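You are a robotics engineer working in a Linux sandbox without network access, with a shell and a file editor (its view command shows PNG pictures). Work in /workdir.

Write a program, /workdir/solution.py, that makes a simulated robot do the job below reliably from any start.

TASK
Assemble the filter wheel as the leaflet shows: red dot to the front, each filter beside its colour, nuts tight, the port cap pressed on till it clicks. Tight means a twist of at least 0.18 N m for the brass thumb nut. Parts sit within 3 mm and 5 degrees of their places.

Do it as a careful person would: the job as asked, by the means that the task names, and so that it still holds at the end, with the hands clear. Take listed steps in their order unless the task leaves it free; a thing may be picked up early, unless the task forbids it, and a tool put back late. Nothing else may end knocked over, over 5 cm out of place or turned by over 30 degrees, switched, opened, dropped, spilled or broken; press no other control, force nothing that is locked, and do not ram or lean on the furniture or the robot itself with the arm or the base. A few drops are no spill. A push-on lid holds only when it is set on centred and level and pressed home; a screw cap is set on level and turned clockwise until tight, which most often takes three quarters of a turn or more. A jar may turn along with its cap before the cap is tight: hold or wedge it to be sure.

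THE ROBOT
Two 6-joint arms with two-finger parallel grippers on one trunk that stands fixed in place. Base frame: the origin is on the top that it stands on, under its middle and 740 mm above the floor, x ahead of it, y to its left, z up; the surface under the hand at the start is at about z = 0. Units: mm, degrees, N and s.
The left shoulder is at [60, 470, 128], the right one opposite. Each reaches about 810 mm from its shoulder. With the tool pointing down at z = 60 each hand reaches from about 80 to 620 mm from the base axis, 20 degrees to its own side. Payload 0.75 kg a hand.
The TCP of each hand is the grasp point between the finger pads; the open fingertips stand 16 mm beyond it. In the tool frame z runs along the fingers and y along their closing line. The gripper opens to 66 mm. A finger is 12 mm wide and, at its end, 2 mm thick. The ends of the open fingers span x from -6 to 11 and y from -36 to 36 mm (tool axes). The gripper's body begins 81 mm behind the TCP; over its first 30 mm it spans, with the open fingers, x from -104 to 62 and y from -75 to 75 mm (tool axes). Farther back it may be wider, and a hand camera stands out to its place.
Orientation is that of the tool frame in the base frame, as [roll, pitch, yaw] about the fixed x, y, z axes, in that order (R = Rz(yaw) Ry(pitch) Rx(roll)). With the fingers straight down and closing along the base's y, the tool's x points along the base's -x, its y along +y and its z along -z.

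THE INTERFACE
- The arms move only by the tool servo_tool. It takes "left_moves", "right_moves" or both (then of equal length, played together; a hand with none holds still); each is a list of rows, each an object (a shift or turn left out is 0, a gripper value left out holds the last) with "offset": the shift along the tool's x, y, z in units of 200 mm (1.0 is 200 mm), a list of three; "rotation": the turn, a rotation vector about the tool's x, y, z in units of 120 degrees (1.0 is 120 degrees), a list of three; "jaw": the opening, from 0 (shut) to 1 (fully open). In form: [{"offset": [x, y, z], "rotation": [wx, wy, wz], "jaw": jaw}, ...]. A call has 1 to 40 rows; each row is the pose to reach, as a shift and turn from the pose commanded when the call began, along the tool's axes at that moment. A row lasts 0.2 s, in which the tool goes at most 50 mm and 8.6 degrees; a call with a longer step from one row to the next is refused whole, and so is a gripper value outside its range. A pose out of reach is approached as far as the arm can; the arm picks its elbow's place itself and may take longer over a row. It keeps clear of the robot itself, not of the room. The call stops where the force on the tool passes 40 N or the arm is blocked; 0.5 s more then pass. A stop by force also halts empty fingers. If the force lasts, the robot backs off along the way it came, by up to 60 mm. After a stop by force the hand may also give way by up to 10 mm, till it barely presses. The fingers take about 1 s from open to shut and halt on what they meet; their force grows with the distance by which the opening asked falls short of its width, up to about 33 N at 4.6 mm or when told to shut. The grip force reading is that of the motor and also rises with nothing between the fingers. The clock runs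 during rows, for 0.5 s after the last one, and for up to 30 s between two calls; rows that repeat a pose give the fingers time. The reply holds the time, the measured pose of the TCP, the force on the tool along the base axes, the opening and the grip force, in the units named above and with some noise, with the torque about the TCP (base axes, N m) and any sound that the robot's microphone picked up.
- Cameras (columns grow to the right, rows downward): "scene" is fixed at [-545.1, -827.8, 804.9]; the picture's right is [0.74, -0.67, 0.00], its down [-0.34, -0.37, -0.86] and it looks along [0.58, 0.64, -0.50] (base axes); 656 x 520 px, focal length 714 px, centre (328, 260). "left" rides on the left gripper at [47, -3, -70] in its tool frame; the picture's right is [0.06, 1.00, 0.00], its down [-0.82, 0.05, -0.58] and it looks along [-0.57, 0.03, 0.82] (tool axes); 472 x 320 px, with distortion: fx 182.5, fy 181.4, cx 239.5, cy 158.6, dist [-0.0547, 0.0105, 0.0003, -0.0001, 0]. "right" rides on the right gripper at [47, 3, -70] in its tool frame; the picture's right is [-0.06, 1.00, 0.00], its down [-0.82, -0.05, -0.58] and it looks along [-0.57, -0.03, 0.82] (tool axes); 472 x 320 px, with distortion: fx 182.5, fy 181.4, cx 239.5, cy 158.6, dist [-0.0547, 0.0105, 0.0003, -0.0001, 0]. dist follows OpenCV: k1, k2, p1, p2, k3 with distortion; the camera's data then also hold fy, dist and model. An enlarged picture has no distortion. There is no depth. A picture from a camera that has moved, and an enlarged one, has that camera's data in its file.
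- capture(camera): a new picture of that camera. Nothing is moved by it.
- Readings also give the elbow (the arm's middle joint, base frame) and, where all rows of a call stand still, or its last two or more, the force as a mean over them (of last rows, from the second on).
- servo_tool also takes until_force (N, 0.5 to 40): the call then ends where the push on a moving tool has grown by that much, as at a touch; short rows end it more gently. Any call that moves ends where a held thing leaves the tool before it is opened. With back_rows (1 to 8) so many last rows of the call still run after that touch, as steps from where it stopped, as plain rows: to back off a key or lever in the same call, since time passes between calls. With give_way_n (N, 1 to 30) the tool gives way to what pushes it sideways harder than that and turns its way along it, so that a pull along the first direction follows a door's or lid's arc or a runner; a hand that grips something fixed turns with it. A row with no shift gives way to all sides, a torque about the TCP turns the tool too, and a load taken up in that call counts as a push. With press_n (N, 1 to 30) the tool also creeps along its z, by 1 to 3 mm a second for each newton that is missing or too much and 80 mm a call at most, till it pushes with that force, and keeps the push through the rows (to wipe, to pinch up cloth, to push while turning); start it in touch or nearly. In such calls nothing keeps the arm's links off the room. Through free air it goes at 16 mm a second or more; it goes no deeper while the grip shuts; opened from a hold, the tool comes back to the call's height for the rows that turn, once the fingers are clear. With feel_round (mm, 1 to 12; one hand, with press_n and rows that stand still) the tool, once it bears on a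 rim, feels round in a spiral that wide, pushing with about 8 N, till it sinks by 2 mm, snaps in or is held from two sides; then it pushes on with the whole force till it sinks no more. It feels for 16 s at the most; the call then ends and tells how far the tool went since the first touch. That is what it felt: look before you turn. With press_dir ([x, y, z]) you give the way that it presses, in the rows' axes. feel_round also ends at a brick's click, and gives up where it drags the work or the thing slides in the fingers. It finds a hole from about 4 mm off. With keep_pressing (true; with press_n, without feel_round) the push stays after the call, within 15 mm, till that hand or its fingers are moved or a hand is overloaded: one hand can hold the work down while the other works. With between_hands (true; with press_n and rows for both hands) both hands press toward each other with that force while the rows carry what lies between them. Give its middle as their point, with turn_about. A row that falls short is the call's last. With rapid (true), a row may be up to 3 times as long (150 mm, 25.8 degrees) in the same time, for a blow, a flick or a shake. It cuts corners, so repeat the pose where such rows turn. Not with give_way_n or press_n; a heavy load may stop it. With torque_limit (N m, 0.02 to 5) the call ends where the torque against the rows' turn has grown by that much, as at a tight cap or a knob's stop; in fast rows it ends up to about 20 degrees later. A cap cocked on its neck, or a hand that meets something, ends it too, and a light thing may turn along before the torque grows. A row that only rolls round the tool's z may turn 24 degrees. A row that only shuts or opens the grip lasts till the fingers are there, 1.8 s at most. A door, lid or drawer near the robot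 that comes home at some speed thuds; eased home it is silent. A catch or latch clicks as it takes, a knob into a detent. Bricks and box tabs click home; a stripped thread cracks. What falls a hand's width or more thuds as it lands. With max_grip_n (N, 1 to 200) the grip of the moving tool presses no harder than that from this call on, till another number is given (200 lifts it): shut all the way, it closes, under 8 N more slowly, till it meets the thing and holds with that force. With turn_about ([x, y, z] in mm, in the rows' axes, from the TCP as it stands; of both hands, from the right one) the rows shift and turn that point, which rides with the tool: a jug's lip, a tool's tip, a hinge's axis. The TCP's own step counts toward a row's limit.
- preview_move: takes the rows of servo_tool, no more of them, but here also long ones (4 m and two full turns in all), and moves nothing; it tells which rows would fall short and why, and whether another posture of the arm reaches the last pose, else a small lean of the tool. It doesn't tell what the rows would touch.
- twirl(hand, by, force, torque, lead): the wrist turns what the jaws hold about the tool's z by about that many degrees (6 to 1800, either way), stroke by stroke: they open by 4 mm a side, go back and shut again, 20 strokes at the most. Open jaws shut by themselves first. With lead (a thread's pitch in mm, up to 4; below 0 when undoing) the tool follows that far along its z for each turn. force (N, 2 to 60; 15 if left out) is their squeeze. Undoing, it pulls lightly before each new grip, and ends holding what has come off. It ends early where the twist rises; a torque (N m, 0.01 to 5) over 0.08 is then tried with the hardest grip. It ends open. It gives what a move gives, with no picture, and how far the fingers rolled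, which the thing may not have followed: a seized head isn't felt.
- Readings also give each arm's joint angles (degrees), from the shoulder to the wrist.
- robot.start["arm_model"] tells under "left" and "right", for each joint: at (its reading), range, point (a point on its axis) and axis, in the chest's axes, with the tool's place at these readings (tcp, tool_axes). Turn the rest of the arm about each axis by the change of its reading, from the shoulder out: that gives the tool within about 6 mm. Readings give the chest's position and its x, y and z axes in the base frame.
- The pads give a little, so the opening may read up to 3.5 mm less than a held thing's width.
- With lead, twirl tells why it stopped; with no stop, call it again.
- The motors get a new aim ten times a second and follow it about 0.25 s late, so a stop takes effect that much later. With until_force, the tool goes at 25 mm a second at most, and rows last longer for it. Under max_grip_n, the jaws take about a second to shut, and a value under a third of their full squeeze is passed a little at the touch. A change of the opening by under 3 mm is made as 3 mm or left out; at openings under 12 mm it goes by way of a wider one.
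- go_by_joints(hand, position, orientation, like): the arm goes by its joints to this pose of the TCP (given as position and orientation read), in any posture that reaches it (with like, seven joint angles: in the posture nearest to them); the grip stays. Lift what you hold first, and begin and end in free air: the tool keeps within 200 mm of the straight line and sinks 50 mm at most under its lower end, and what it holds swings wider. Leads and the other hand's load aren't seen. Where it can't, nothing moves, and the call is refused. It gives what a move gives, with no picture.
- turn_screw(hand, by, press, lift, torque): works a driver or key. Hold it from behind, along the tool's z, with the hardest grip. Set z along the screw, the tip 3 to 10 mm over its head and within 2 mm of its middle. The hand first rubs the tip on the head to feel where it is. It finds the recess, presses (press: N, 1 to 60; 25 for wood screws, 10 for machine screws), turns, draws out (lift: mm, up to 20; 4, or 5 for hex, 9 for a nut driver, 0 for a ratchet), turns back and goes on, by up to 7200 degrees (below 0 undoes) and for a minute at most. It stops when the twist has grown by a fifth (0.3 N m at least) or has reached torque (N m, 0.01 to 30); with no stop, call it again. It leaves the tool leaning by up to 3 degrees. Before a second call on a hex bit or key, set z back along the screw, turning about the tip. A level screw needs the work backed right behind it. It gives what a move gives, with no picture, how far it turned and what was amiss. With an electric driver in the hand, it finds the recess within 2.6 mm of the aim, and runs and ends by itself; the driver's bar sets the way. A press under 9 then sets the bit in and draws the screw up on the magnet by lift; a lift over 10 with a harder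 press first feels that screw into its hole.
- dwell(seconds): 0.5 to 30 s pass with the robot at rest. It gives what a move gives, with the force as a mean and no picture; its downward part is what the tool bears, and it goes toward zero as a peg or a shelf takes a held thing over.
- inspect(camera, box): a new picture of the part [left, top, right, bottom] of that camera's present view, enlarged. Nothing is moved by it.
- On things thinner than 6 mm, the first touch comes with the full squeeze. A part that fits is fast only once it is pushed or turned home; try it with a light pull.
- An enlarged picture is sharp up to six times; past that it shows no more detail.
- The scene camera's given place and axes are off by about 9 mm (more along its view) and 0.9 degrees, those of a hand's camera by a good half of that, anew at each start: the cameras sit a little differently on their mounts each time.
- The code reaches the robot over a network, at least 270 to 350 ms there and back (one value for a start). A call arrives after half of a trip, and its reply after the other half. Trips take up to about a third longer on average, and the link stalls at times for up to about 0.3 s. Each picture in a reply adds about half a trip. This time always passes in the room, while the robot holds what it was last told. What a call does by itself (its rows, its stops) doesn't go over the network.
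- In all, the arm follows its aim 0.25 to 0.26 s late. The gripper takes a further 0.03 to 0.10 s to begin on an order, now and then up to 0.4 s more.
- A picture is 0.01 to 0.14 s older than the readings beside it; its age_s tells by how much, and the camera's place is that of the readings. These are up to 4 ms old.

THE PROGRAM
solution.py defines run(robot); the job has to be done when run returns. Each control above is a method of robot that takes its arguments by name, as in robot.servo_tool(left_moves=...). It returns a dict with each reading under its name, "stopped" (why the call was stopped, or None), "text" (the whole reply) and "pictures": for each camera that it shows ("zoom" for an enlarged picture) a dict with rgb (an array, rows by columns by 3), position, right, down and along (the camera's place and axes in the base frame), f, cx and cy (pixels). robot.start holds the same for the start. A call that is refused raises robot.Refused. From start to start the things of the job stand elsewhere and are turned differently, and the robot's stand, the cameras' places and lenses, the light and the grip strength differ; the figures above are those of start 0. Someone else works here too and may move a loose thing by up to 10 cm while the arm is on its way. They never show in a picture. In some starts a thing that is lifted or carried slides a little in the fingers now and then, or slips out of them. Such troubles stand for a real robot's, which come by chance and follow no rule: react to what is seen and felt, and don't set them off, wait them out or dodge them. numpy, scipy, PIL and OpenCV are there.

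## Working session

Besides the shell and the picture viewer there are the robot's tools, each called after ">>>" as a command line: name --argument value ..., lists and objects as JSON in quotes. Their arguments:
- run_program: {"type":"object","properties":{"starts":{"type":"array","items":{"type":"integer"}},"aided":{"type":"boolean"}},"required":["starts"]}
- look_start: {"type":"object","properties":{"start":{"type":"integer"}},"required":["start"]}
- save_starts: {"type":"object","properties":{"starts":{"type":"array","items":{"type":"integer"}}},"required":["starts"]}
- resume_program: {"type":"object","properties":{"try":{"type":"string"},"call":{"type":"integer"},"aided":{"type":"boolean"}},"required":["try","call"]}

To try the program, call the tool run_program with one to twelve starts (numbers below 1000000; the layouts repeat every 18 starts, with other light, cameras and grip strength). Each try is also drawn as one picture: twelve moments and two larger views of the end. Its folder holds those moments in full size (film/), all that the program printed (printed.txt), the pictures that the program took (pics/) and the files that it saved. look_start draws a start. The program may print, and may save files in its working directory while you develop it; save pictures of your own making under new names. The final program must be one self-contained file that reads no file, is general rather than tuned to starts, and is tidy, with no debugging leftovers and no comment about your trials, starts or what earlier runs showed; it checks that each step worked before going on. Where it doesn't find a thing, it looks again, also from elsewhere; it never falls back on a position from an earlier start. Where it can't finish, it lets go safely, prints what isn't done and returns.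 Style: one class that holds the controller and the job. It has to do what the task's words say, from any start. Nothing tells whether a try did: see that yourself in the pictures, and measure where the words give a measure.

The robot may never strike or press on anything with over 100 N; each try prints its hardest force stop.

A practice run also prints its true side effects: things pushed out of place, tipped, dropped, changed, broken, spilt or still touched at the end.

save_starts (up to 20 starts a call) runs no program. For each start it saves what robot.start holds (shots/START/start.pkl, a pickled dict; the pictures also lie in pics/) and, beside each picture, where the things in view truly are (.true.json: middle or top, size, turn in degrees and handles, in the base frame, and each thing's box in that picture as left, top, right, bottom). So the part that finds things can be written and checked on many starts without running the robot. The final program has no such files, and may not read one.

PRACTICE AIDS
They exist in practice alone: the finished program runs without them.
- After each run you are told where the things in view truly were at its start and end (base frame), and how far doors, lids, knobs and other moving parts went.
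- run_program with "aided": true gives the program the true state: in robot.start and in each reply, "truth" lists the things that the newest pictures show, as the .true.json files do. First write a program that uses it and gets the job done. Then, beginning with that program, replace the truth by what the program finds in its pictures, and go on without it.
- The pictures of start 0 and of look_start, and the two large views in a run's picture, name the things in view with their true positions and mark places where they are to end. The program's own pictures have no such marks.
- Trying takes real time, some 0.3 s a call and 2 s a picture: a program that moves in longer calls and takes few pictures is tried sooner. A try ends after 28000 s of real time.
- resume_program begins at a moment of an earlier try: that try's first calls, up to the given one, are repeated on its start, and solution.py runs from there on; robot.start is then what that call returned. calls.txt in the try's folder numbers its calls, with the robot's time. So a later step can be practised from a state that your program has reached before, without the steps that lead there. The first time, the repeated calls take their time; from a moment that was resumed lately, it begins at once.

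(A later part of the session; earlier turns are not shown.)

>>> run_program --starts '[257,259,260,264,266,267,268,256,261,265,254,262]'

```text
start 257: the program ran to its end; ended at 1950 s after 1026 calls; force stops 0; side effects: none; picture: runs/031_start257/film.png
truly, at the start (base frame, mm): thrust bush middle [548.0, -150.0, 5.0], turned 113.0 degrees; pocket wheel middle [252.0, -146.0, 11.0], turned -32.0 degrees; red filter cell middle [480.0, -329.0, 8.0], turned -50.0 degrees; orange filter cell middle [200.0, 23.0, 8.0], turned 14.0 degrees; yellow filter cell middle [371.0, -207.0, 8.0], turned 59.0 degrees; green filter cell middle [367.0, -94.0, 8.0], turned -138.0 degrees; teal filter cell middle [425.0, 115.0, 8.0], turned 99.0 degrees; blue filter cell middle [466.0, 47.0, 8.0], turned -99.0 degrees; purple filter cell middle [437.0, -255.0, 8.0], turned 14.0 degrees; grey filter cell middle [365.0, -259.0, 8.0], turned -89.0 degrees; clear wheel cover middle [98.0, 183.0, 13.0], turned 87.0 degrees; brass thumb nut middle [321.0, 241.0, 7.0], turned 177.0 degrees; brass thumb nut middle [410.0, 208.0, 7.0], turned -76.0 degrees; brass thumb nut middle [342.0, 359.0, 7.0], turned -61.0 degrees; port cap middle [430.0, 341.0, 6.0], turned -73.0 degrees; filter wheel leaflet middle [601.0, 122.0, 133.0], turned -90.0 degrees
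truly, at the end (base frame, mm): pocket wheel middle [305.0, 75.0, 47.0], turned -90.0 degrees; red filter cell middle [263.0, 75.0, 46.0], turned 1.0 degrees; orange filter cell middle [275.0, 45.0, 46.0], turned -3.0 degrees; yellow filter cell middle [305.0, 33.0, 46.0], turned 39.0 degrees; green filter cell middle [335.0, 46.0, 46.0], turned 62.0 degrees; teal filter cell middle [347.0, 75.0, 46.0], turned -19.0 degrees; blue filter cell middle [334.0, 104.0, 46.0], turned -11.0 degrees; purple filter cell middle [305.0, 117.0, 46.0], turned -109.0 degrees; grey filter cell middle [275.0, 105.0, 46.0], turned -44.0 degrees; clear wheel cover middle [307.0, 75.0, 75.0], turned -90.0 degrees; brass thumb nut middle [373.0, 75.0, 73.0], turned 144.0 degrees; brass thumb nut middle [243.0, 137.0, 73.0], turned -63.0 degrees; brass thumb nut middle [243.0, 13.0, 73.0], turned -61.0 degrees; port cap middle [263.0, 75.0, 75.0], turned -44.0 degrees; beam splitter head middle [310.0, 425.0, 21.0], turned -90.0 degrees; screen clip middle [225.0, 420.0, 13.0], turned -90.0 degrees
The filter wheel is assembled.

start 259: the program ran to its end; ended at 1904 s after 1135 calls; force stops 0; side effects: none; picture: runs/031_start259/film.png
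truly, at the start (base frame, mm): thrust bush middle [492.0, -393.0, 5.0], turned 82.0 degrees; pocket wheel middle [179.0, -180.0, 11.0], turned -52.0 degrees; red filter cell middle [392.0, -176.0, 8.0], turned 48.0 degrees; orange filter cell middle [137.0, -334.0, 8.0], turned 19.0 degrees; yellow filter cell middle [430.0, -252.0, 8.0], turned -161.0 degrees; green filter cell middle [159.0, 59.0, 8.0], turned -111.0 degrees; teal filter cell middle [223.0, -368.0, 8.0], turned -132.0 degrees; blue filter cell middle [440.0, -35.0, 8.0], turned 53.0 degrees; purple filter cell middle [341.0, -374.0, 8.0], turned -175.0 degrees; grey filter cell middle [390.0, 79.0, 8.0], turned -129.0 degrees; clear wheel cover middle [270.0, 175.0, 13.0], turned -92.0 degrees; brass thumb nut middle [423.0, 26.0, 7.0], turned 132.0 degrees; brass thumb nut middle [456.0, 120.0, 7.0], turned -106.0 degrees; brass thumb nut middle [424.0, 223.0, 7.0], turned -77.0 degrees; port cap middle [407.0, 173.0, 6.0], turned -98.0 degrees; filter wheel leaflet middle [604.0, -22.0, 133.0], turned -90.0 degrees
truly, at the end (base frame, mm): pocket wheel middle [305.0, -25.0, 47.0], turned -90.0 degrees; red filter cell middle [263.0, -25.0, 46.0], turned 49.0 degrees; orange filter cell middle [275.0, -54.0, 46.0], turned -50.0 degrees; yellow filter cell middle [305.0, -67.0, 46.0], turned 51.0 degrees; green filter cell middle [335.0, -54.0, 46.0], turned -71.0 degrees; teal filter cell middle [347.0, -25.0, 46.0], turned -171.0 degrees; blue filter cell middle [334.0, 5.0, 46.0], turned 131.0 degrees; purple filter cell middle [305.0, 17.0, 46.0], turned 95.0 degrees; grey filter cell middle [275.0, 5.0, 46.0], turned -8.0 degrees; clear wheel cover middle [306.0, -24.0, 75.0], turned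 -90.0 degrees; brass thumb nut middle [373.0, -25.0, 73.0], turned 125.0 degrees; brass thumb nut middle [243.0, 37.0, 73.0], turned -65.0 degrees; brass thumb nut middle [243.0, -87.0, 73.0], turned -45.0 degrees; port cap middle [262.0, -24.0, 75.0], turned -86.0 degrees; new flashlamp middle [460.0, -740.0, 18.0], turned 90.0 degrees; blackened flashlamp middle [525.0, -740.0, 18.0], turned 90.0 degrees
The filter wheel is assembled.

start 260: the program ran to its end; ended at 2124 s after 1140 calls; force stops 0; side effects: none; picture: runs/031_start260/film.png
truly, at the start (base frame, mm): thrust bush middle [312.0, -246.0, 5.0], turned -178.0 degrees; pocket wheel middle [152.0, -82.0, 11.0], turned 95.0 degrees; red filter cell middle [101.0, 123.0, 8.0], turned 108.0 degrees; orange filter cell middle [301.0, -155.0, 8.0], turned 50.0 degrees; yellow filter cell middle [551.0, -189.0, 8.0], turned -151.0 degrees; green filter cell middle [311.0, -64.0, 8.0], turned 36.0 degrees; teal filter cell middle [486.0, -177.0, 8.0], turned -111.0 degrees; blue filter cell middle [207.0, -201.0, 8.0], turned -179.0 degrees; purple filter cell middle [131.0, -242.0, 8.0], turned -100.0 degrees; grey filter cell middle [391.0, -103.0, 8.0], turned -136.0 degrees; clear wheel cover middle [163.0, 265.0, 13.0], turned 51.0 degrees; brass thumb nut middle [423.0, 148.0, 7.0], turned 49.0 degrees; brass thumb nut middle [348.0, 317.0, 7.0], turned -63.0 degrees; brass thumb nut middle [340.0, 255.0, 7.0], turned -126.0 degrees; port cap middle [441.0, 333.0, 6.0], turned -122.0 degrees; filter wheel leaflet middle [599.0, 75.0, 133.0], turned -90.0 degrees
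truly, at the end (base frame, mm): pocket wheel middle [305.0, 75.0, 47.0], turned -90.0 degrees; red filter cell middle [263.0, 75.0, 46.0], turned 179.0 degrees; orange filter cell middle [276.0, 45.0, 46.0], turned 91.0 degrees; yellow filter cell middle [305.0, 33.0, 46.0], turned 119.0 degrees; green filter cell middle [334.0, 45.0, 46.0], turned -18.0 degrees; teal filter cell middle [347.0, 75.0, 46.0], turned 142.0 degrees; blue filter cell middle [334.0, 104.0, 46.0], turned -101.0 degrees; purple filter cell middle [305.0, 117.0, 46.0], turned -84.0 degrees; grey filter cell middle [275.0, 105.0, 46.0], turned 177.0 degrees; clear wheel cover middle [307.0, 74.0, 75.0], turned -90.0 degrees; brass thumb nut middle [243.0, 13.0, 73.0], turned 110.0 degrees; brass thumb nut middle [373.0, 75.0, 73.0], turned 58.0 degrees; brass thumb nut middle [243.0, 137.0, 73.0], turned 126.0 degrees; port cap middle [263.0, 74.0, 75.0], turned -144.0 degrees; beam splitter head middle [310.0, 425.0, 21.0], turned -90.0 degrees; screen clip middle [225.0, 420.0, 13.0], turned -90.0 degrees
fitting the left nut: it has slipped out of the fingers
The filter wheel is assembled.

start 264: the program ran to its end; ended at 1720 s after 935 calls; force stops 0; side effects: none; picture: runs/031_start264/film.png
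truly, at the start (base frame, mm): thrust bush middle [443.0, -183.0, 5.0], turned 15.0 degrees; pocket wheel middle [206.0, -218.0, 11.0], turned -168.0 degrees; red filter cell middle [523.0, -455.0, 8.0], turned 67.0 degrees; orange filter cell middle [563.0, -341.0, 8.0], turned 84.0 degrees; yellow filter cell middle [345.0, -198.0, 8.0], turned 4.0 degrees; green filter cell middle [325.0, -321.0, 8.0], turned 131.0 degrees; teal filter cell middle [249.0, -323.0, 8.0], turned 114.0 degrees; blue filter cell middle [429.0, -51.0, 8.0], turned -38.0 degrees; purple filter cell middle [404.0, -251.0, 8.0], turned -83.0 degrees; grey filter cell middle [137.0, -58.0, 8.0], turned -173.0 degrees; clear wheel cover middle [229.0, 100.0, 13.0], turned -49.0 degrees; brass thumb nut middle [399.0, 81.0, 7.0], turned -30.0 degrees; brass thumb nut middle [412.0, 135.0, 7.0], turned 4.0 degrees; brass thumb nut middle [497.0, 176.0, 7.0], turned -69.0 degrees; port cap middle [465.0, 90.0, 6.0], turned -98.0 degrees; mirror head middle [396.0, 355.0, 23.0], turned -90.0 degrees
truly, at the end (base frame, mm): pocket wheel middle [305.0, -75.0, 47.0], turned -90.0 degrees; red filter cell middle [263.0, -75.0, 46.0], turned 109.0 degrees; orange filter cell middle [275.0, -104.0, 46.0], turned -46.0 degrees; yellow filter cell middle [305.0, -117.0, 46.0], turned 12.0 degrees; green filter cell middle [334.0, -105.0, 46.0], turned 131.0 degrees; teal filter cell middle [347.0, -75.0, 46.0], turned -165.0 degrees; blue filter cell middle [335.0, -45.0, 46.0], turned 30.0 degrees; purple filter cell middle [304.0, -33.0, 46.0], turned -106.0 degrees; grey filter cell middle [275.0, -45.0, 46.0], turned -131.0 degrees; clear wheel cover middle [307.0, -75.0, 75.0], turned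 -90.0 degrees; brass thumb nut middle [243.0, -137.0, 73.0], turned 130.0 degrees; brass thumb nut middle [373.0, -75.0, 73.0], turned -140.0 degrees; brass thumb nut middle [243.0, -13.0, 73.0], turned 136.0 degrees; port cap middle [263.0, -75.0, 75.0], turned -45.0 degrees; diode laser head middle [224.0, 355.0, 21.0], turned -90.0 degrees; beam splitter head middle [310.0, 355.0, 21.0], turned -90.0 degrees
fitting the wheel: it has slipped out of the fingers
fitting the back nut: it has slipped out of the fingers
fitting the back nut: it has slipped out of the fingers
The filter wheel is assembled.

start 266: the program ran to its end; ended at 1748 s after 934 calls; force stops 0; side effects: none; picture: runs/031_start266/film.png
truly, at the start (base frame, mm): thrust bush middle [156.0, 68.0, 5.0], turned 72.0 degrees; pocket wheel middle [200.0, -101.0, 11.0], turned -58.0 degrees; red filter cell middle [372.0, -167.0, 8.0], turned 134.0 degrees; orange filter cell middle [408.0, -282.0, 8.0], turned -35.0 degrees; yellow filter cell middle [35.0, -90.0, 8.0], turned 90.0 degrees; green filter cell middle [353.0, -222.0, 8.0], turned 163.0 degrees; teal filter cell middle [428.0, -70.0, 8.0], turned 52.0 degrees; blue filter cell middle [485.0, -228.0, 8.0], turned 117.0 degrees; purple filter cell middle [419.0, 71.0, 8.0], turned -47.0 degrees; grey filter cell middle [250.0, -249.0, 8.0], turned 178.0 degrees; clear wheel cover middle [257.0, 290.0, 13.0], turned 5.0 degrees; brass thumb nut middle [456.0, 207.0, 7.0], turned -117.0 degrees; brass thumb nut middle [418.0, 275.0, 7.0], turned -92.0 degrees; brass thumb nut middle [374.0, 216.0, 7.0], turned 117.0 degrees; port cap middle [424.0, 326.0, 6.0], turned -88.0 degrees; filter wheel leaflet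 middle [600.0, 77.0, 133.0], turned -90.0 degrees
truly, at the end (base frame, mm): pocket wheel middle [305.0, 75.0, 47.0], turned -91.0 degrees; red filter cell middle [263.0, 76.0, 46.0], turned -61.0 degrees; orange filter cell middle [275.0, 46.0, 46.0], turned -46.0 degrees; yellow filter cell middle [304.0, 33.0, 46.0], turned 130.0 degrees; green filter cell middle [335.0, 44.0, 46.0], turned -84.0 degrees; teal filter cell middle [347.0, 74.0, 46.0], turned 130.0 degrees; blue filter cell middle [335.0, 104.0, 46.0], turned 107.0 degrees; purple filter cell middle [306.0, 117.0, 46.0], turned -83.0 degrees; grey filter cell middle [276.0, 105.0, 46.0], turned -111.0 degrees; clear wheel cover middle [308.0, 74.0, 75.0], turned -90.0 degrees; brass thumb nut middle [243.0, 13.0, 73.0], turned 157.0 degrees; brass thumb nut middle [243.0, 137.0, 73.0], turned -79.0 degrees; brass thumb nut middle [373.0, 75.0, 73.0], turned 98.0 degrees; port cap middle [264.0, 74.0, 75.0], turned -178.0 degrees; beam splitter head middle [310.0, 425.0, 21.0], turned -90.0 degrees; screen clip middle [225.0, 420.0, 13.0], turned -90.0 degrees
fitting the bush: the fingers have not got it
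The filter wheel is assembled.

start 267: the program ran to its end; ended at 1697 s after 883 calls; force stops 0; side effects: none; picture: runs/031_start267/film.png
truly, at the start (base frame, mm): thrust bush middle [342.0, -210.0, 5.0], turned -57.0 degrees; pocket wheel middle [149.0, -66.0, 11.0], turned 177.0 degrees; red filter cell middle [405.0, -169.0, 8.0], turned -105.0 degrees; orange filter cell middle [307.0, -313.0, 8.0], turned -143.0 degrees; yellow filter cell middle [533.0, -164.0, 8.0], turned 61.0 degrees; green filter cell middle [379.0, 219.0, 8.0], turned 30.0 degrees; teal filter cell middle [170.0, 46.0, 8.0], turned 122.0 degrees; blue filter cell middle [403.0, 7.0, 8.0], turned 110.0 degrees; purple filter cell middle [377.0, -314.0, 8.0], turned -31.0 degrees; grey filter cell middle [294.0, 198.0, 8.0], turned -126.0 degrees; clear wheel cover middle [142.0, 254.0, 13.0], turned 40.0 degrees; brass thumb nut middle [411.0, 133.0, 7.0], turned 63.0 degrees; brass thumb nut middle [344.0, 280.0, 7.0], turned -72.0 degrees; brass thumb nut middle [426.0, 369.0, 7.0], turned -67.0 degrees; port cap middle [462.0, 309.0, 6.0], turned -91.0 degrees; filter wheel leaflet middle [597.0, 95.0, 133.0], turned -91.0 degrees
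truly, at the end (base frame, mm): pocket wheel middle [305.0, 75.0, 47.0], turned -90.0 degrees; red filter cell middle [263.0, 75.0, 46.0], turned -77.0 degrees; orange filter cell middle [276.0, 45.0, 46.0], turned -73.0 degrees; yellow filter cell middle [305.0, 33.0, 46.0], turned 135.0 degrees; green filter cell middle [335.0, 45.0, 46.0], turned 79.0 degrees; teal filter cell middle [347.0, 75.0, 46.0], turned -90.0 degrees; blue filter cell middle [335.0, 105.0, 46.0], turned 67.0 degrees; purple filter cell middle [305.0, 117.0, 46.0], turned -19.0 degrees; grey filter cell middle [275.0, 104.0, 46.0], turned -17.0 degrees; clear wheel cover middle [308.0, 74.0, 75.0], turned -90.0 degrees; brass thumb nut middle [243.0, 13.0, 73.0], turned 153.0 degrees; brass thumb nut middle [243.0, 137.0, 73.0], turned -161.0 degrees; brass thumb nut middle [373.0, 75.0, 73.0], turned -125.0 degrees; port cap middle [264.0, 74.0, 75.0], turned -72.0 degrees; beam splitter head middle [310.0, 425.0, 21.0], turned -90.0 degrees; screen clip middle [225.0, 420.0, 13.0], turned -90.0 degrees
The filter wheel is assembled.

start 268: the program ran to its end; ended at 827 s after 455 calls; force stops 0; side effects: none; picture: runs/031_start268/film.png
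truly, at the start (base frame, mm): thrust bush middle [289.0, -251.0, 5.0], turned 158.0 degrees; pocket wheel middle [261.0, -86.0, 11.0], turned 4.0 degrees; red filter cell middle [359.0, -86.0, 8.0], turned -158.0 degrees; orange filter cell middle [171.0, 41.0, 8.0], turned -101.0 degrees; yellow filter cell middle [466.0, -174.0, 8.0], turned -128.0 degrees; green filter cell middle [230.0, -203.0, 8.0], turned -97.0 degrees; teal filter cell middle [366.0, -303.0, 8.0], turned -123.0 degrees; blue filter cell middle [361.0, -143.0, 8.0], turned 94.0 degrees; purple filter cell middle [43.0, -95.0, 8.0], turned -173.0 degrees; grey filter cell middle [420.0, -117.0, 8.0], turned 116.0 degrees; clear wheel cover middle [238.0, 287.0, 13.0], turned -88.0 degrees; brass thumb nut middle [426.0, 211.0, 7.0], turned -43.0 degrees; brass thumb nut middle [359.0, 202.0, 7.0], turned -116.0 degrees; brass thumb nut middle [457.0, 358.0, 7.0], turned -18.0 degrees; port cap middle [393.0, 291.0, 6.0], turned -100.0 degrees; filter wheel leaflet middle [605.0, 103.0, 133.0], turned -90.0 degrees
truly, at the end (base frame, mm): thrust bush middle [306.0, 73.0, 59.0], turned 111.0 degrees; pocket wheel middle [261.0, -86.0, 11.0], turned 4.0 degrees; red filter cell middle [359.0, -86.0, 8.0], turned -158.0 degrees; orange filter cell middle [171.0, 41.0, 8.0], turned -101.0 degrees; yellow filter cell middle [466.0, -174.0, 8.0], turned -128.0 degrees; green filter cell middle [230.0, -203.0, 8.0], turned -97.0 degrees; teal filter cell middle [366.0, -303.0, 8.0], turned -123.0 degrees; blue filter cell middle [361.0, -143.0, 8.0], turned 94.0 degrees; purple filter cell middle [43.0, -95.0, 8.0], turned -173.0 degrees; grey filter cell middle [420.0, -117.0, 8.0], turned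 116.0 degrees; clear wheel cover middle [238.0, 287.0, 13.0], turned -88.0 degrees; brass thumb nut middle [426.0, 211.0, 7.0], turned -43.0 degrees; brass thumb nut middle [359.0, 202.0, 7.0], turned -116.0 degrees; brass thumb nut middle [457.0, 358.0, 7.0], turned -18.0 degrees; port cap middle [393.0, 291.0, 6.0], turned -100.0 degrees; beam splitter head middle [310.0, 425.0, 21.0], turned -90.0 degrees
Stopping: the bush is not to be found. Not done: bush, wheel, red cell, orange cell, yellow cell, green cell, teal cell, blue cell, purple cell, grey cell, cover, left nut, right nut, back nut, port cap.

start 256: the program ran to its end; ended at 762 s after 397 calls; force stops 0; side effects: none; picture: runs/031_start256/film.png
truly, at the start (base frame, mm): thrust bush middle [400.0, -164.0, 5.0], turned 132.0 degrees; pocket wheel middle [225.0, -92.0, 11.0], turned -43.0 degrees; red filter cell middle [442.0, -47.0, 8.0], turned 81.0 degrees; orange filter cell middle [339.0, -368.0, 8.0], turned 153.0 degrees; yellow filter cell middle [121.0, -221.0, 8.0], turned -130.0 degrees; green filter cell middle [355.0, -42.0, 8.0], turned 26.0 degrees; teal filter cell middle [369.0, -264.0, 8.0], turned 15.0 degrees; blue filter cell middle [201.0, -248.0, 8.0], turned -100.0 degrees; purple filter cell middle [169.0, 29.0, 8.0], turned 88.0 degrees; grey filter cell middle [371.0, 166.0, 8.0], turned 161.0 degrees; clear wheel cover middle [235.0, 269.0, 13.0], turned -93.0 degrees; brass thumb nut middle [425.0, 166.0, 7.0], turned -38.0 degrees; brass thumb nut middle [358.0, 293.0, 7.0], turned -61.0 degrees; brass thumb nut middle [454.0, 348.0, 7.0], turned -116.0 degrees; port cap middle [370.0, 360.0, 6.0], turned -59.0 degrees; filter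 wheel leaflet middle [599.0, 75.0, 133.0], turned -90.0 degrees
truly, at the end (base frame, mm): thrust bush middle [306.0, 73.0, 59.0], turned 174.0 degrees; pocket wheel middle [225.0, -92.0, 11.0], turned -43.0 degrees; red filter cell middle [442.0, -47.0, 8.0], turned 81.0 degrees; orange filter cell middle [339.0, -368.0, 8.0], turned 153.0 degrees; yellow filter cell middle [121.0, -221.0, 8.0], turned -130.0 degrees; green filter cell middle [355.0, -42.0, 8.0], turned 26.0 degrees; teal filter cell middle [369.0, -264.0, 8.0], turned 15.0 degrees; blue filter cell middle [201.0, -248.0, 8.0], turned -100.0 degrees; purple filter cell middle [169.0, 29.0, 8.0], turned 88.0 degrees; grey filter cell middle [371.0, 166.0, 8.0], turned 161.0 degrees; clear wheel cover middle [235.0, 269.0, 13.0], turned -93.0 degrees; brass thumb nut middle [425.0, 166.0, 7.0], turned -38.0 degrees; brass thumb nut middle [358.0, 293.0, 7.0], turned -61.0 degrees; brass thumb nut middle [454.0, 348.0, 7.0], turned -116.0 degrees; port cap middle [370.0, 360.0, 6.0], turned -59.0 degrees; beam splitter head middle [310.0, 425.0, 21.0], turned -90.0 degrees
Stopping: the bush is not to be found. Not done: bush, wheel, red cell, orange cell, yellow cell, green cell, teal cell, blue cell, purple cell, grey cell, cover, left nut, right nut, back nut, port cap.

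start 261: the program ran to its end; ended at 1588 s after 848 calls; force stops 0; side effects: none; picture: runs/031_start261/film.png
truly, at the start (base frame, mm): thrust bush middle [127.0, -57.0, 5.0], turned 62.0 degrees; pocket wheel middle [219.0, -314.0, 11.0], turned -51.0 degrees; red filter cell middle [188.0, -190.0, 8.0], turned -37.0 degrees; orange filter cell middle [366.0, -328.0, 8.0], turned 137.0 degrees; yellow filter cell middle [557.0, -403.0, 8.0], turned 86.0 degrees; green filter cell middle [483.0, -381.0, 8.0], turned -5.0 degrees; teal filter cell middle [429.0, -150.0, 8.0], turned 40.0 degrees; blue filter cell middle [180.0, -464.0, 8.0], turned 171.0 degrees; purple filter cell middle [433.0, -271.0, 8.0], turned 179.0 degrees; grey filter cell middle [435.0, 4.0, 8.0], turned 150.0 degrees; clear wheel cover middle [226.0, 64.0, 13.0], turned 175.0 degrees; brass thumb nut middle [340.0, -17.0, 7.0], turned 138.0 degrees; brass thumb nut middle [378.0, 46.0, 7.0], turned -77.0 degrees; brass thumb nut middle [354.0, 148.0, 7.0], turned -71.0 degrees; port cap middle [418.0, 130.0, 6.0], turned -103.0 degrees; beam splitter head middle [310.0, 225.0, 21.0], turned -90.0 degrees
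truly, at the end (base frame, mm): pocket wheel middle [305.0, -125.0, 47.0], turned -90.0 degrees; red filter cell middle [263.0, -125.0, 46.0], turned 6.0 degrees; orange filter cell middle [275.0, -155.0, 46.0], turned 136.0 degrees; yellow filter cell middle [305.0, -167.0, 46.0], turned 135.0 degrees; green filter cell middle [334.0, -155.0, 46.0], turned 83.0 degrees; teal filter cell middle [347.0, -126.0, 46.0], turned 68.0 degrees; blue filter cell middle [335.0, -96.0, 46.0], turned -68.0 degrees; purple filter cell middle [305.0, -84.0, 46.0], turned 79.0 degrees; grey filter cell middle [275.0, -96.0, 46.0], turned 121.0 degrees; clear wheel cover middle [307.0, -126.0, 75.0], turned -90.0 degrees; brass thumb nut middle [373.0, -125.0, 73.0], turned 25.0 degrees; brass thumb nut middle [243.0, -63.0, 73.0], turned -27.0 degrees; brass thumb nut middle [243.0, -187.0, 73.0], turned -41.0 degrees; port cap middle [263.0, -126.0, 75.0], turned 175.0 degrees; diode laser head middle [224.0, 305.0, 21.0], turned -90.0 degrees; beam splitter head middle [310.0, 305.0, 21.0], turned -90.0 degrees
fitting the bush: the fingers have not got it
The filter wheel is assembled.

start 265: the program ran to its end; ended at 1644 s after 900 calls; force stops 0; side effects: none; picture: runs/031_start265/film.png
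truly, at the start (base frame, mm): thrust bush middle [451.0, -287.0, 5.0], turned 159.0 degrees; pocket wheel middle [241.0, -302.0, 11.0], turned -120.0 degrees; red filter cell middle [392.0, -445.0, 8.0], turned 102.0 degrees; orange filter cell middle [380.0, -306.0, 8.0], turned 43.0 degrees; yellow filter cell middle [410.0, -82.0, 8.0], turned -158.0 degrees; green filter cell middle [297.0, -498.0, 8.0], turned -4.0 degrees; teal filter cell middle [483.0, -342.0, 8.0], turned 168.0 degrees; blue filter cell middle [424.0, -221.0, 8.0], turned 156.0 degrees; purple filter cell middle [171.0, -113.0, 8.0], turned -49.0 degrees; grey filter cell middle [372.0, 77.0, 8.0], turned 103.0 degrees; clear wheel cover middle [205.0, 83.0, 13.0], turned 81.0 degrees; brass thumb nut middle [351.0, 4.0, 7.0], turned -28.0 degrees; brass thumb nut middle [350.0, 126.0, 7.0], turned -77.0 degrees; brass thumb nut middle [404.0, 144.0, 7.0], turned -109.0 degrees; port cap middle [424.0, 3.0, 6.0], turned 82.0 degrees; beam splitter head middle [310.0, 225.0, 21.0], turned -90.0 degrees
truly, at the end (base frame, mm): pocket wheel middle [305.0, -125.0, 47.0], turned -90.0 degrees; red filter cell middle [263.0, -125.0, 46.0], turned -158.0 degrees; orange filter cell middle [276.0, -155.0, 46.0], turned 153.0 degrees; yellow filter cell middle [305.0, -167.0, 46.0], turned -177.0 degrees; green filter cell middle [335.0, -155.0, 46.0], turned 77.0 degrees; teal filter cell middle [347.0, -126.0, 46.0], turned 40.0 degrees; blue filter cell middle [335.0, -96.0, 46.0], turned 114.0 degrees; purple filter cell middle [305.0, -83.0, 46.0], turned -99.0 degrees; grey filter cell middle [276.0, -96.0, 46.0], turned 74.0 degrees; clear wheel cover middle [307.0, -125.0, 75.0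], turned -90.0 degrees; brass thumb nut middle [243.0, -187.0, 73.0], turned 90.0 degrees; brass thumb nut middle [243.0, -63.0, 73.0], turned -125.0 degrees; brass thumb nut middle [373.0, -125.0, 73.0], turned 167.0 degrees; port cap middle [263.0, -125.0, 75.0], turned 13.0 degrees; beam splitter head middle [310.0, 305.0, 21.0], turned -90.0 degrees; mirror head middle [396.0, 305.0, 23.0], turned -90.0 degrees
The filter wheel is assembled.

start 254: the program ran to its end; ended at 1805 s after 963 calls; force stops 0; side effects: none; picture: runs/031_start254/film.png
truly, at the start (base frame, mm): thrust bush middle [458.0, -275.0, 5.0], turned 46.0 degrees; pocket wheel middle [168.0, -95.0, 11.0], turned -42.0 degrees; red filter cell middle [586.0, -174.0, 8.0], turned 51.0 degrees; orange filter cell middle [336.0, -162.0, 8.0], turned -132.0 degrees; yellow filter cell middle [269.0, -316.0, 8.0], turned 51.0 degrees; green filter cell middle [389.0, -314.0, 8.0], turned 2.0 degrees; teal filter cell middle [185.0, -226.0, 8.0], turned 89.0 degrees; blue filter cell middle [459.0, -218.0, 8.0], turned 18.0 degrees; purple filter cell middle [117.0, 30.0, 8.0], turned 126.0 degrees; grey filter cell middle [392.0, -209.0, 8.0], turned 66.0 degrees; clear wheel cover middle [191.0, 244.0, 13.0], turned 24.0 degrees; brass thumb nut middle [457.0, 58.0, 7.0], turned -56.0 degrees; brass thumb nut middle [456.0, 186.0, 7.0], turned -127.0 degrees; brass thumb nut middle [357.0, 218.0, 7.0], turned 89.0 degrees; port cap middle [379.0, 358.0, 6.0], turned -107.0 degrees; filter wheel leaflet middle [600.0, 107.0, 133.0], turned -89.0 degrees
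truly, at the end (base frame, mm): pocket wheel middle [305.0, 75.0, 47.0], turned -91.0 degrees; red filter cell middle [263.0, 75.0, 46.0], turned -158.0 degrees; orange filter cell middle [275.0, 45.0, 46.0], turned -91.0 degrees; yellow filter cell middle [304.0, 33.0, 46.0], turned 172.0 degrees; green filter cell middle [334.0, 44.0, 46.0], turned 85.0 degrees; teal filter cell middle [347.0, 74.0, 46.0], turned 64.0 degrees; blue filter cell middle [335.0, 103.0, 46.0], turned 56.0 degrees; purple filter cell middle [305.0, 116.0, 46.0], turned 166.0 degrees; grey filter cell middle [276.0, 105.0, 46.0], turned -43.0 degrees; clear wheel cover middle [307.0, 74.0, 75.0], turned -90.0 degrees; brass thumb nut middle [243.0, 13.0, 73.0], turned -62.0 degrees; brass thumb nut middle [243.0, 137.0, 73.0], turned -116.0 degrees; brass thumb nut middle [373.0, 75.0, 73.0], turned 88.0 degrees; port cap middle [263.0, 75.0, 75.0], turned 154.0 degrees; beam splitter head middle [310.0, 425.0, 21.0], turned -90.0 degrees; screen clip middle [225.0, 420.0, 13.0], turned -90.0 degrees
The filter wheel is assembled.

start 262: the program ran to its end; ended at 1658 s after 922 calls; force stops 0; side effects: none; picture: runs/031_start262/film.png
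truly, at the start (base frame, mm): thrust bush middle [102.0, -183.0, 5.0], turned 29.0 degrees; pocket wheel middle [233.0, -99.0, 11.0], turned 144.0 degrees; red filter cell middle [469.0, -314.0, 8.0], turned -102.0 degrees; orange filter cell middle [534.0, -190.0, 8.0], turned -27.0 degrees; yellow filter cell middle [460.0, -195.0, 8.0], turned -95.0 degrees; green filter cell middle [398.0, -160.0, 8.0], turned 27.0 degrees; teal filter cell middle [144.0, -258.0, 8.0], turned 16.0 degrees; blue filter cell middle [284.0, -222.0, 8.0], turned 14.0 degrees; purple filter cell middle [342.0, -233.0, 8.0], turned 75.0 degrees; grey filter cell middle [427.0, 49.0, 8.0], turned -75.0 degrees; clear wheel cover middle [243.0, 289.0, 13.0], turned -171.0 degrees; brass thumb nut middle [464.0, 114.0, 7.0], turned -113.0 degrees; brass thumb nut middle [366.0, 263.0, 7.0], turned -91.0 degrees; brass thumb nut middle [457.0, 360.0, 7.0], turned -89.0 degrees; port cap middle [440.0, 223.0, 6.0], turned -114.0 degrees; filter wheel leaflet middle [601.0, 77.0, 133.0], turned -90.0 degrees
truly, at the end (base frame, mm): pocket wheel middle [305.0, 75.0, 47.0], turned -90.0 degrees; red filter cell middle [264.0, 75.0, 46.0], turned 49.0 degrees; orange filter cell middle [276.0, 45.0, 46.0], turned 163.0 degrees; yellow filter cell middle [306.0, 33.0, 46.0], turned -127.0 degrees; green filter cell middle [335.0, 45.0, 46.0], turned -145.0 degrees; teal filter cell middle [347.0, 75.0, 46.0], turned -125.0 degrees; blue filter cell middle [335.0, 105.0, 46.0], turned 32.0 degrees; purple filter cell middle [305.0, 117.0, 46.0], turned -108.0 degrees; grey filter cell middle [276.0, 104.0, 46.0], turned -137.0 degrees; clear wheel cover middle [308.0, 74.0, 75.0],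 turned -90.0 degrees; brass thumb nut middle [243.0, 137.0, 73.0], turned -64.0 degrees; brass thumb nut middle [373.0, 75.0, 73.0], turned 176.0 degrees; brass thumb nut middle [243.0, 13.0, 73.0], turned -173.0 degrees; port cap middle [264.0, 74.0, 75.0], turned -156.0 degrees; diode laser head middle [224.0, 505.0, 21.0], turned -90.0 degrees; screen clip middle [225.0, 420.0, 13.0], turned -90.0 degrees
The filter wheel is assembled.
```

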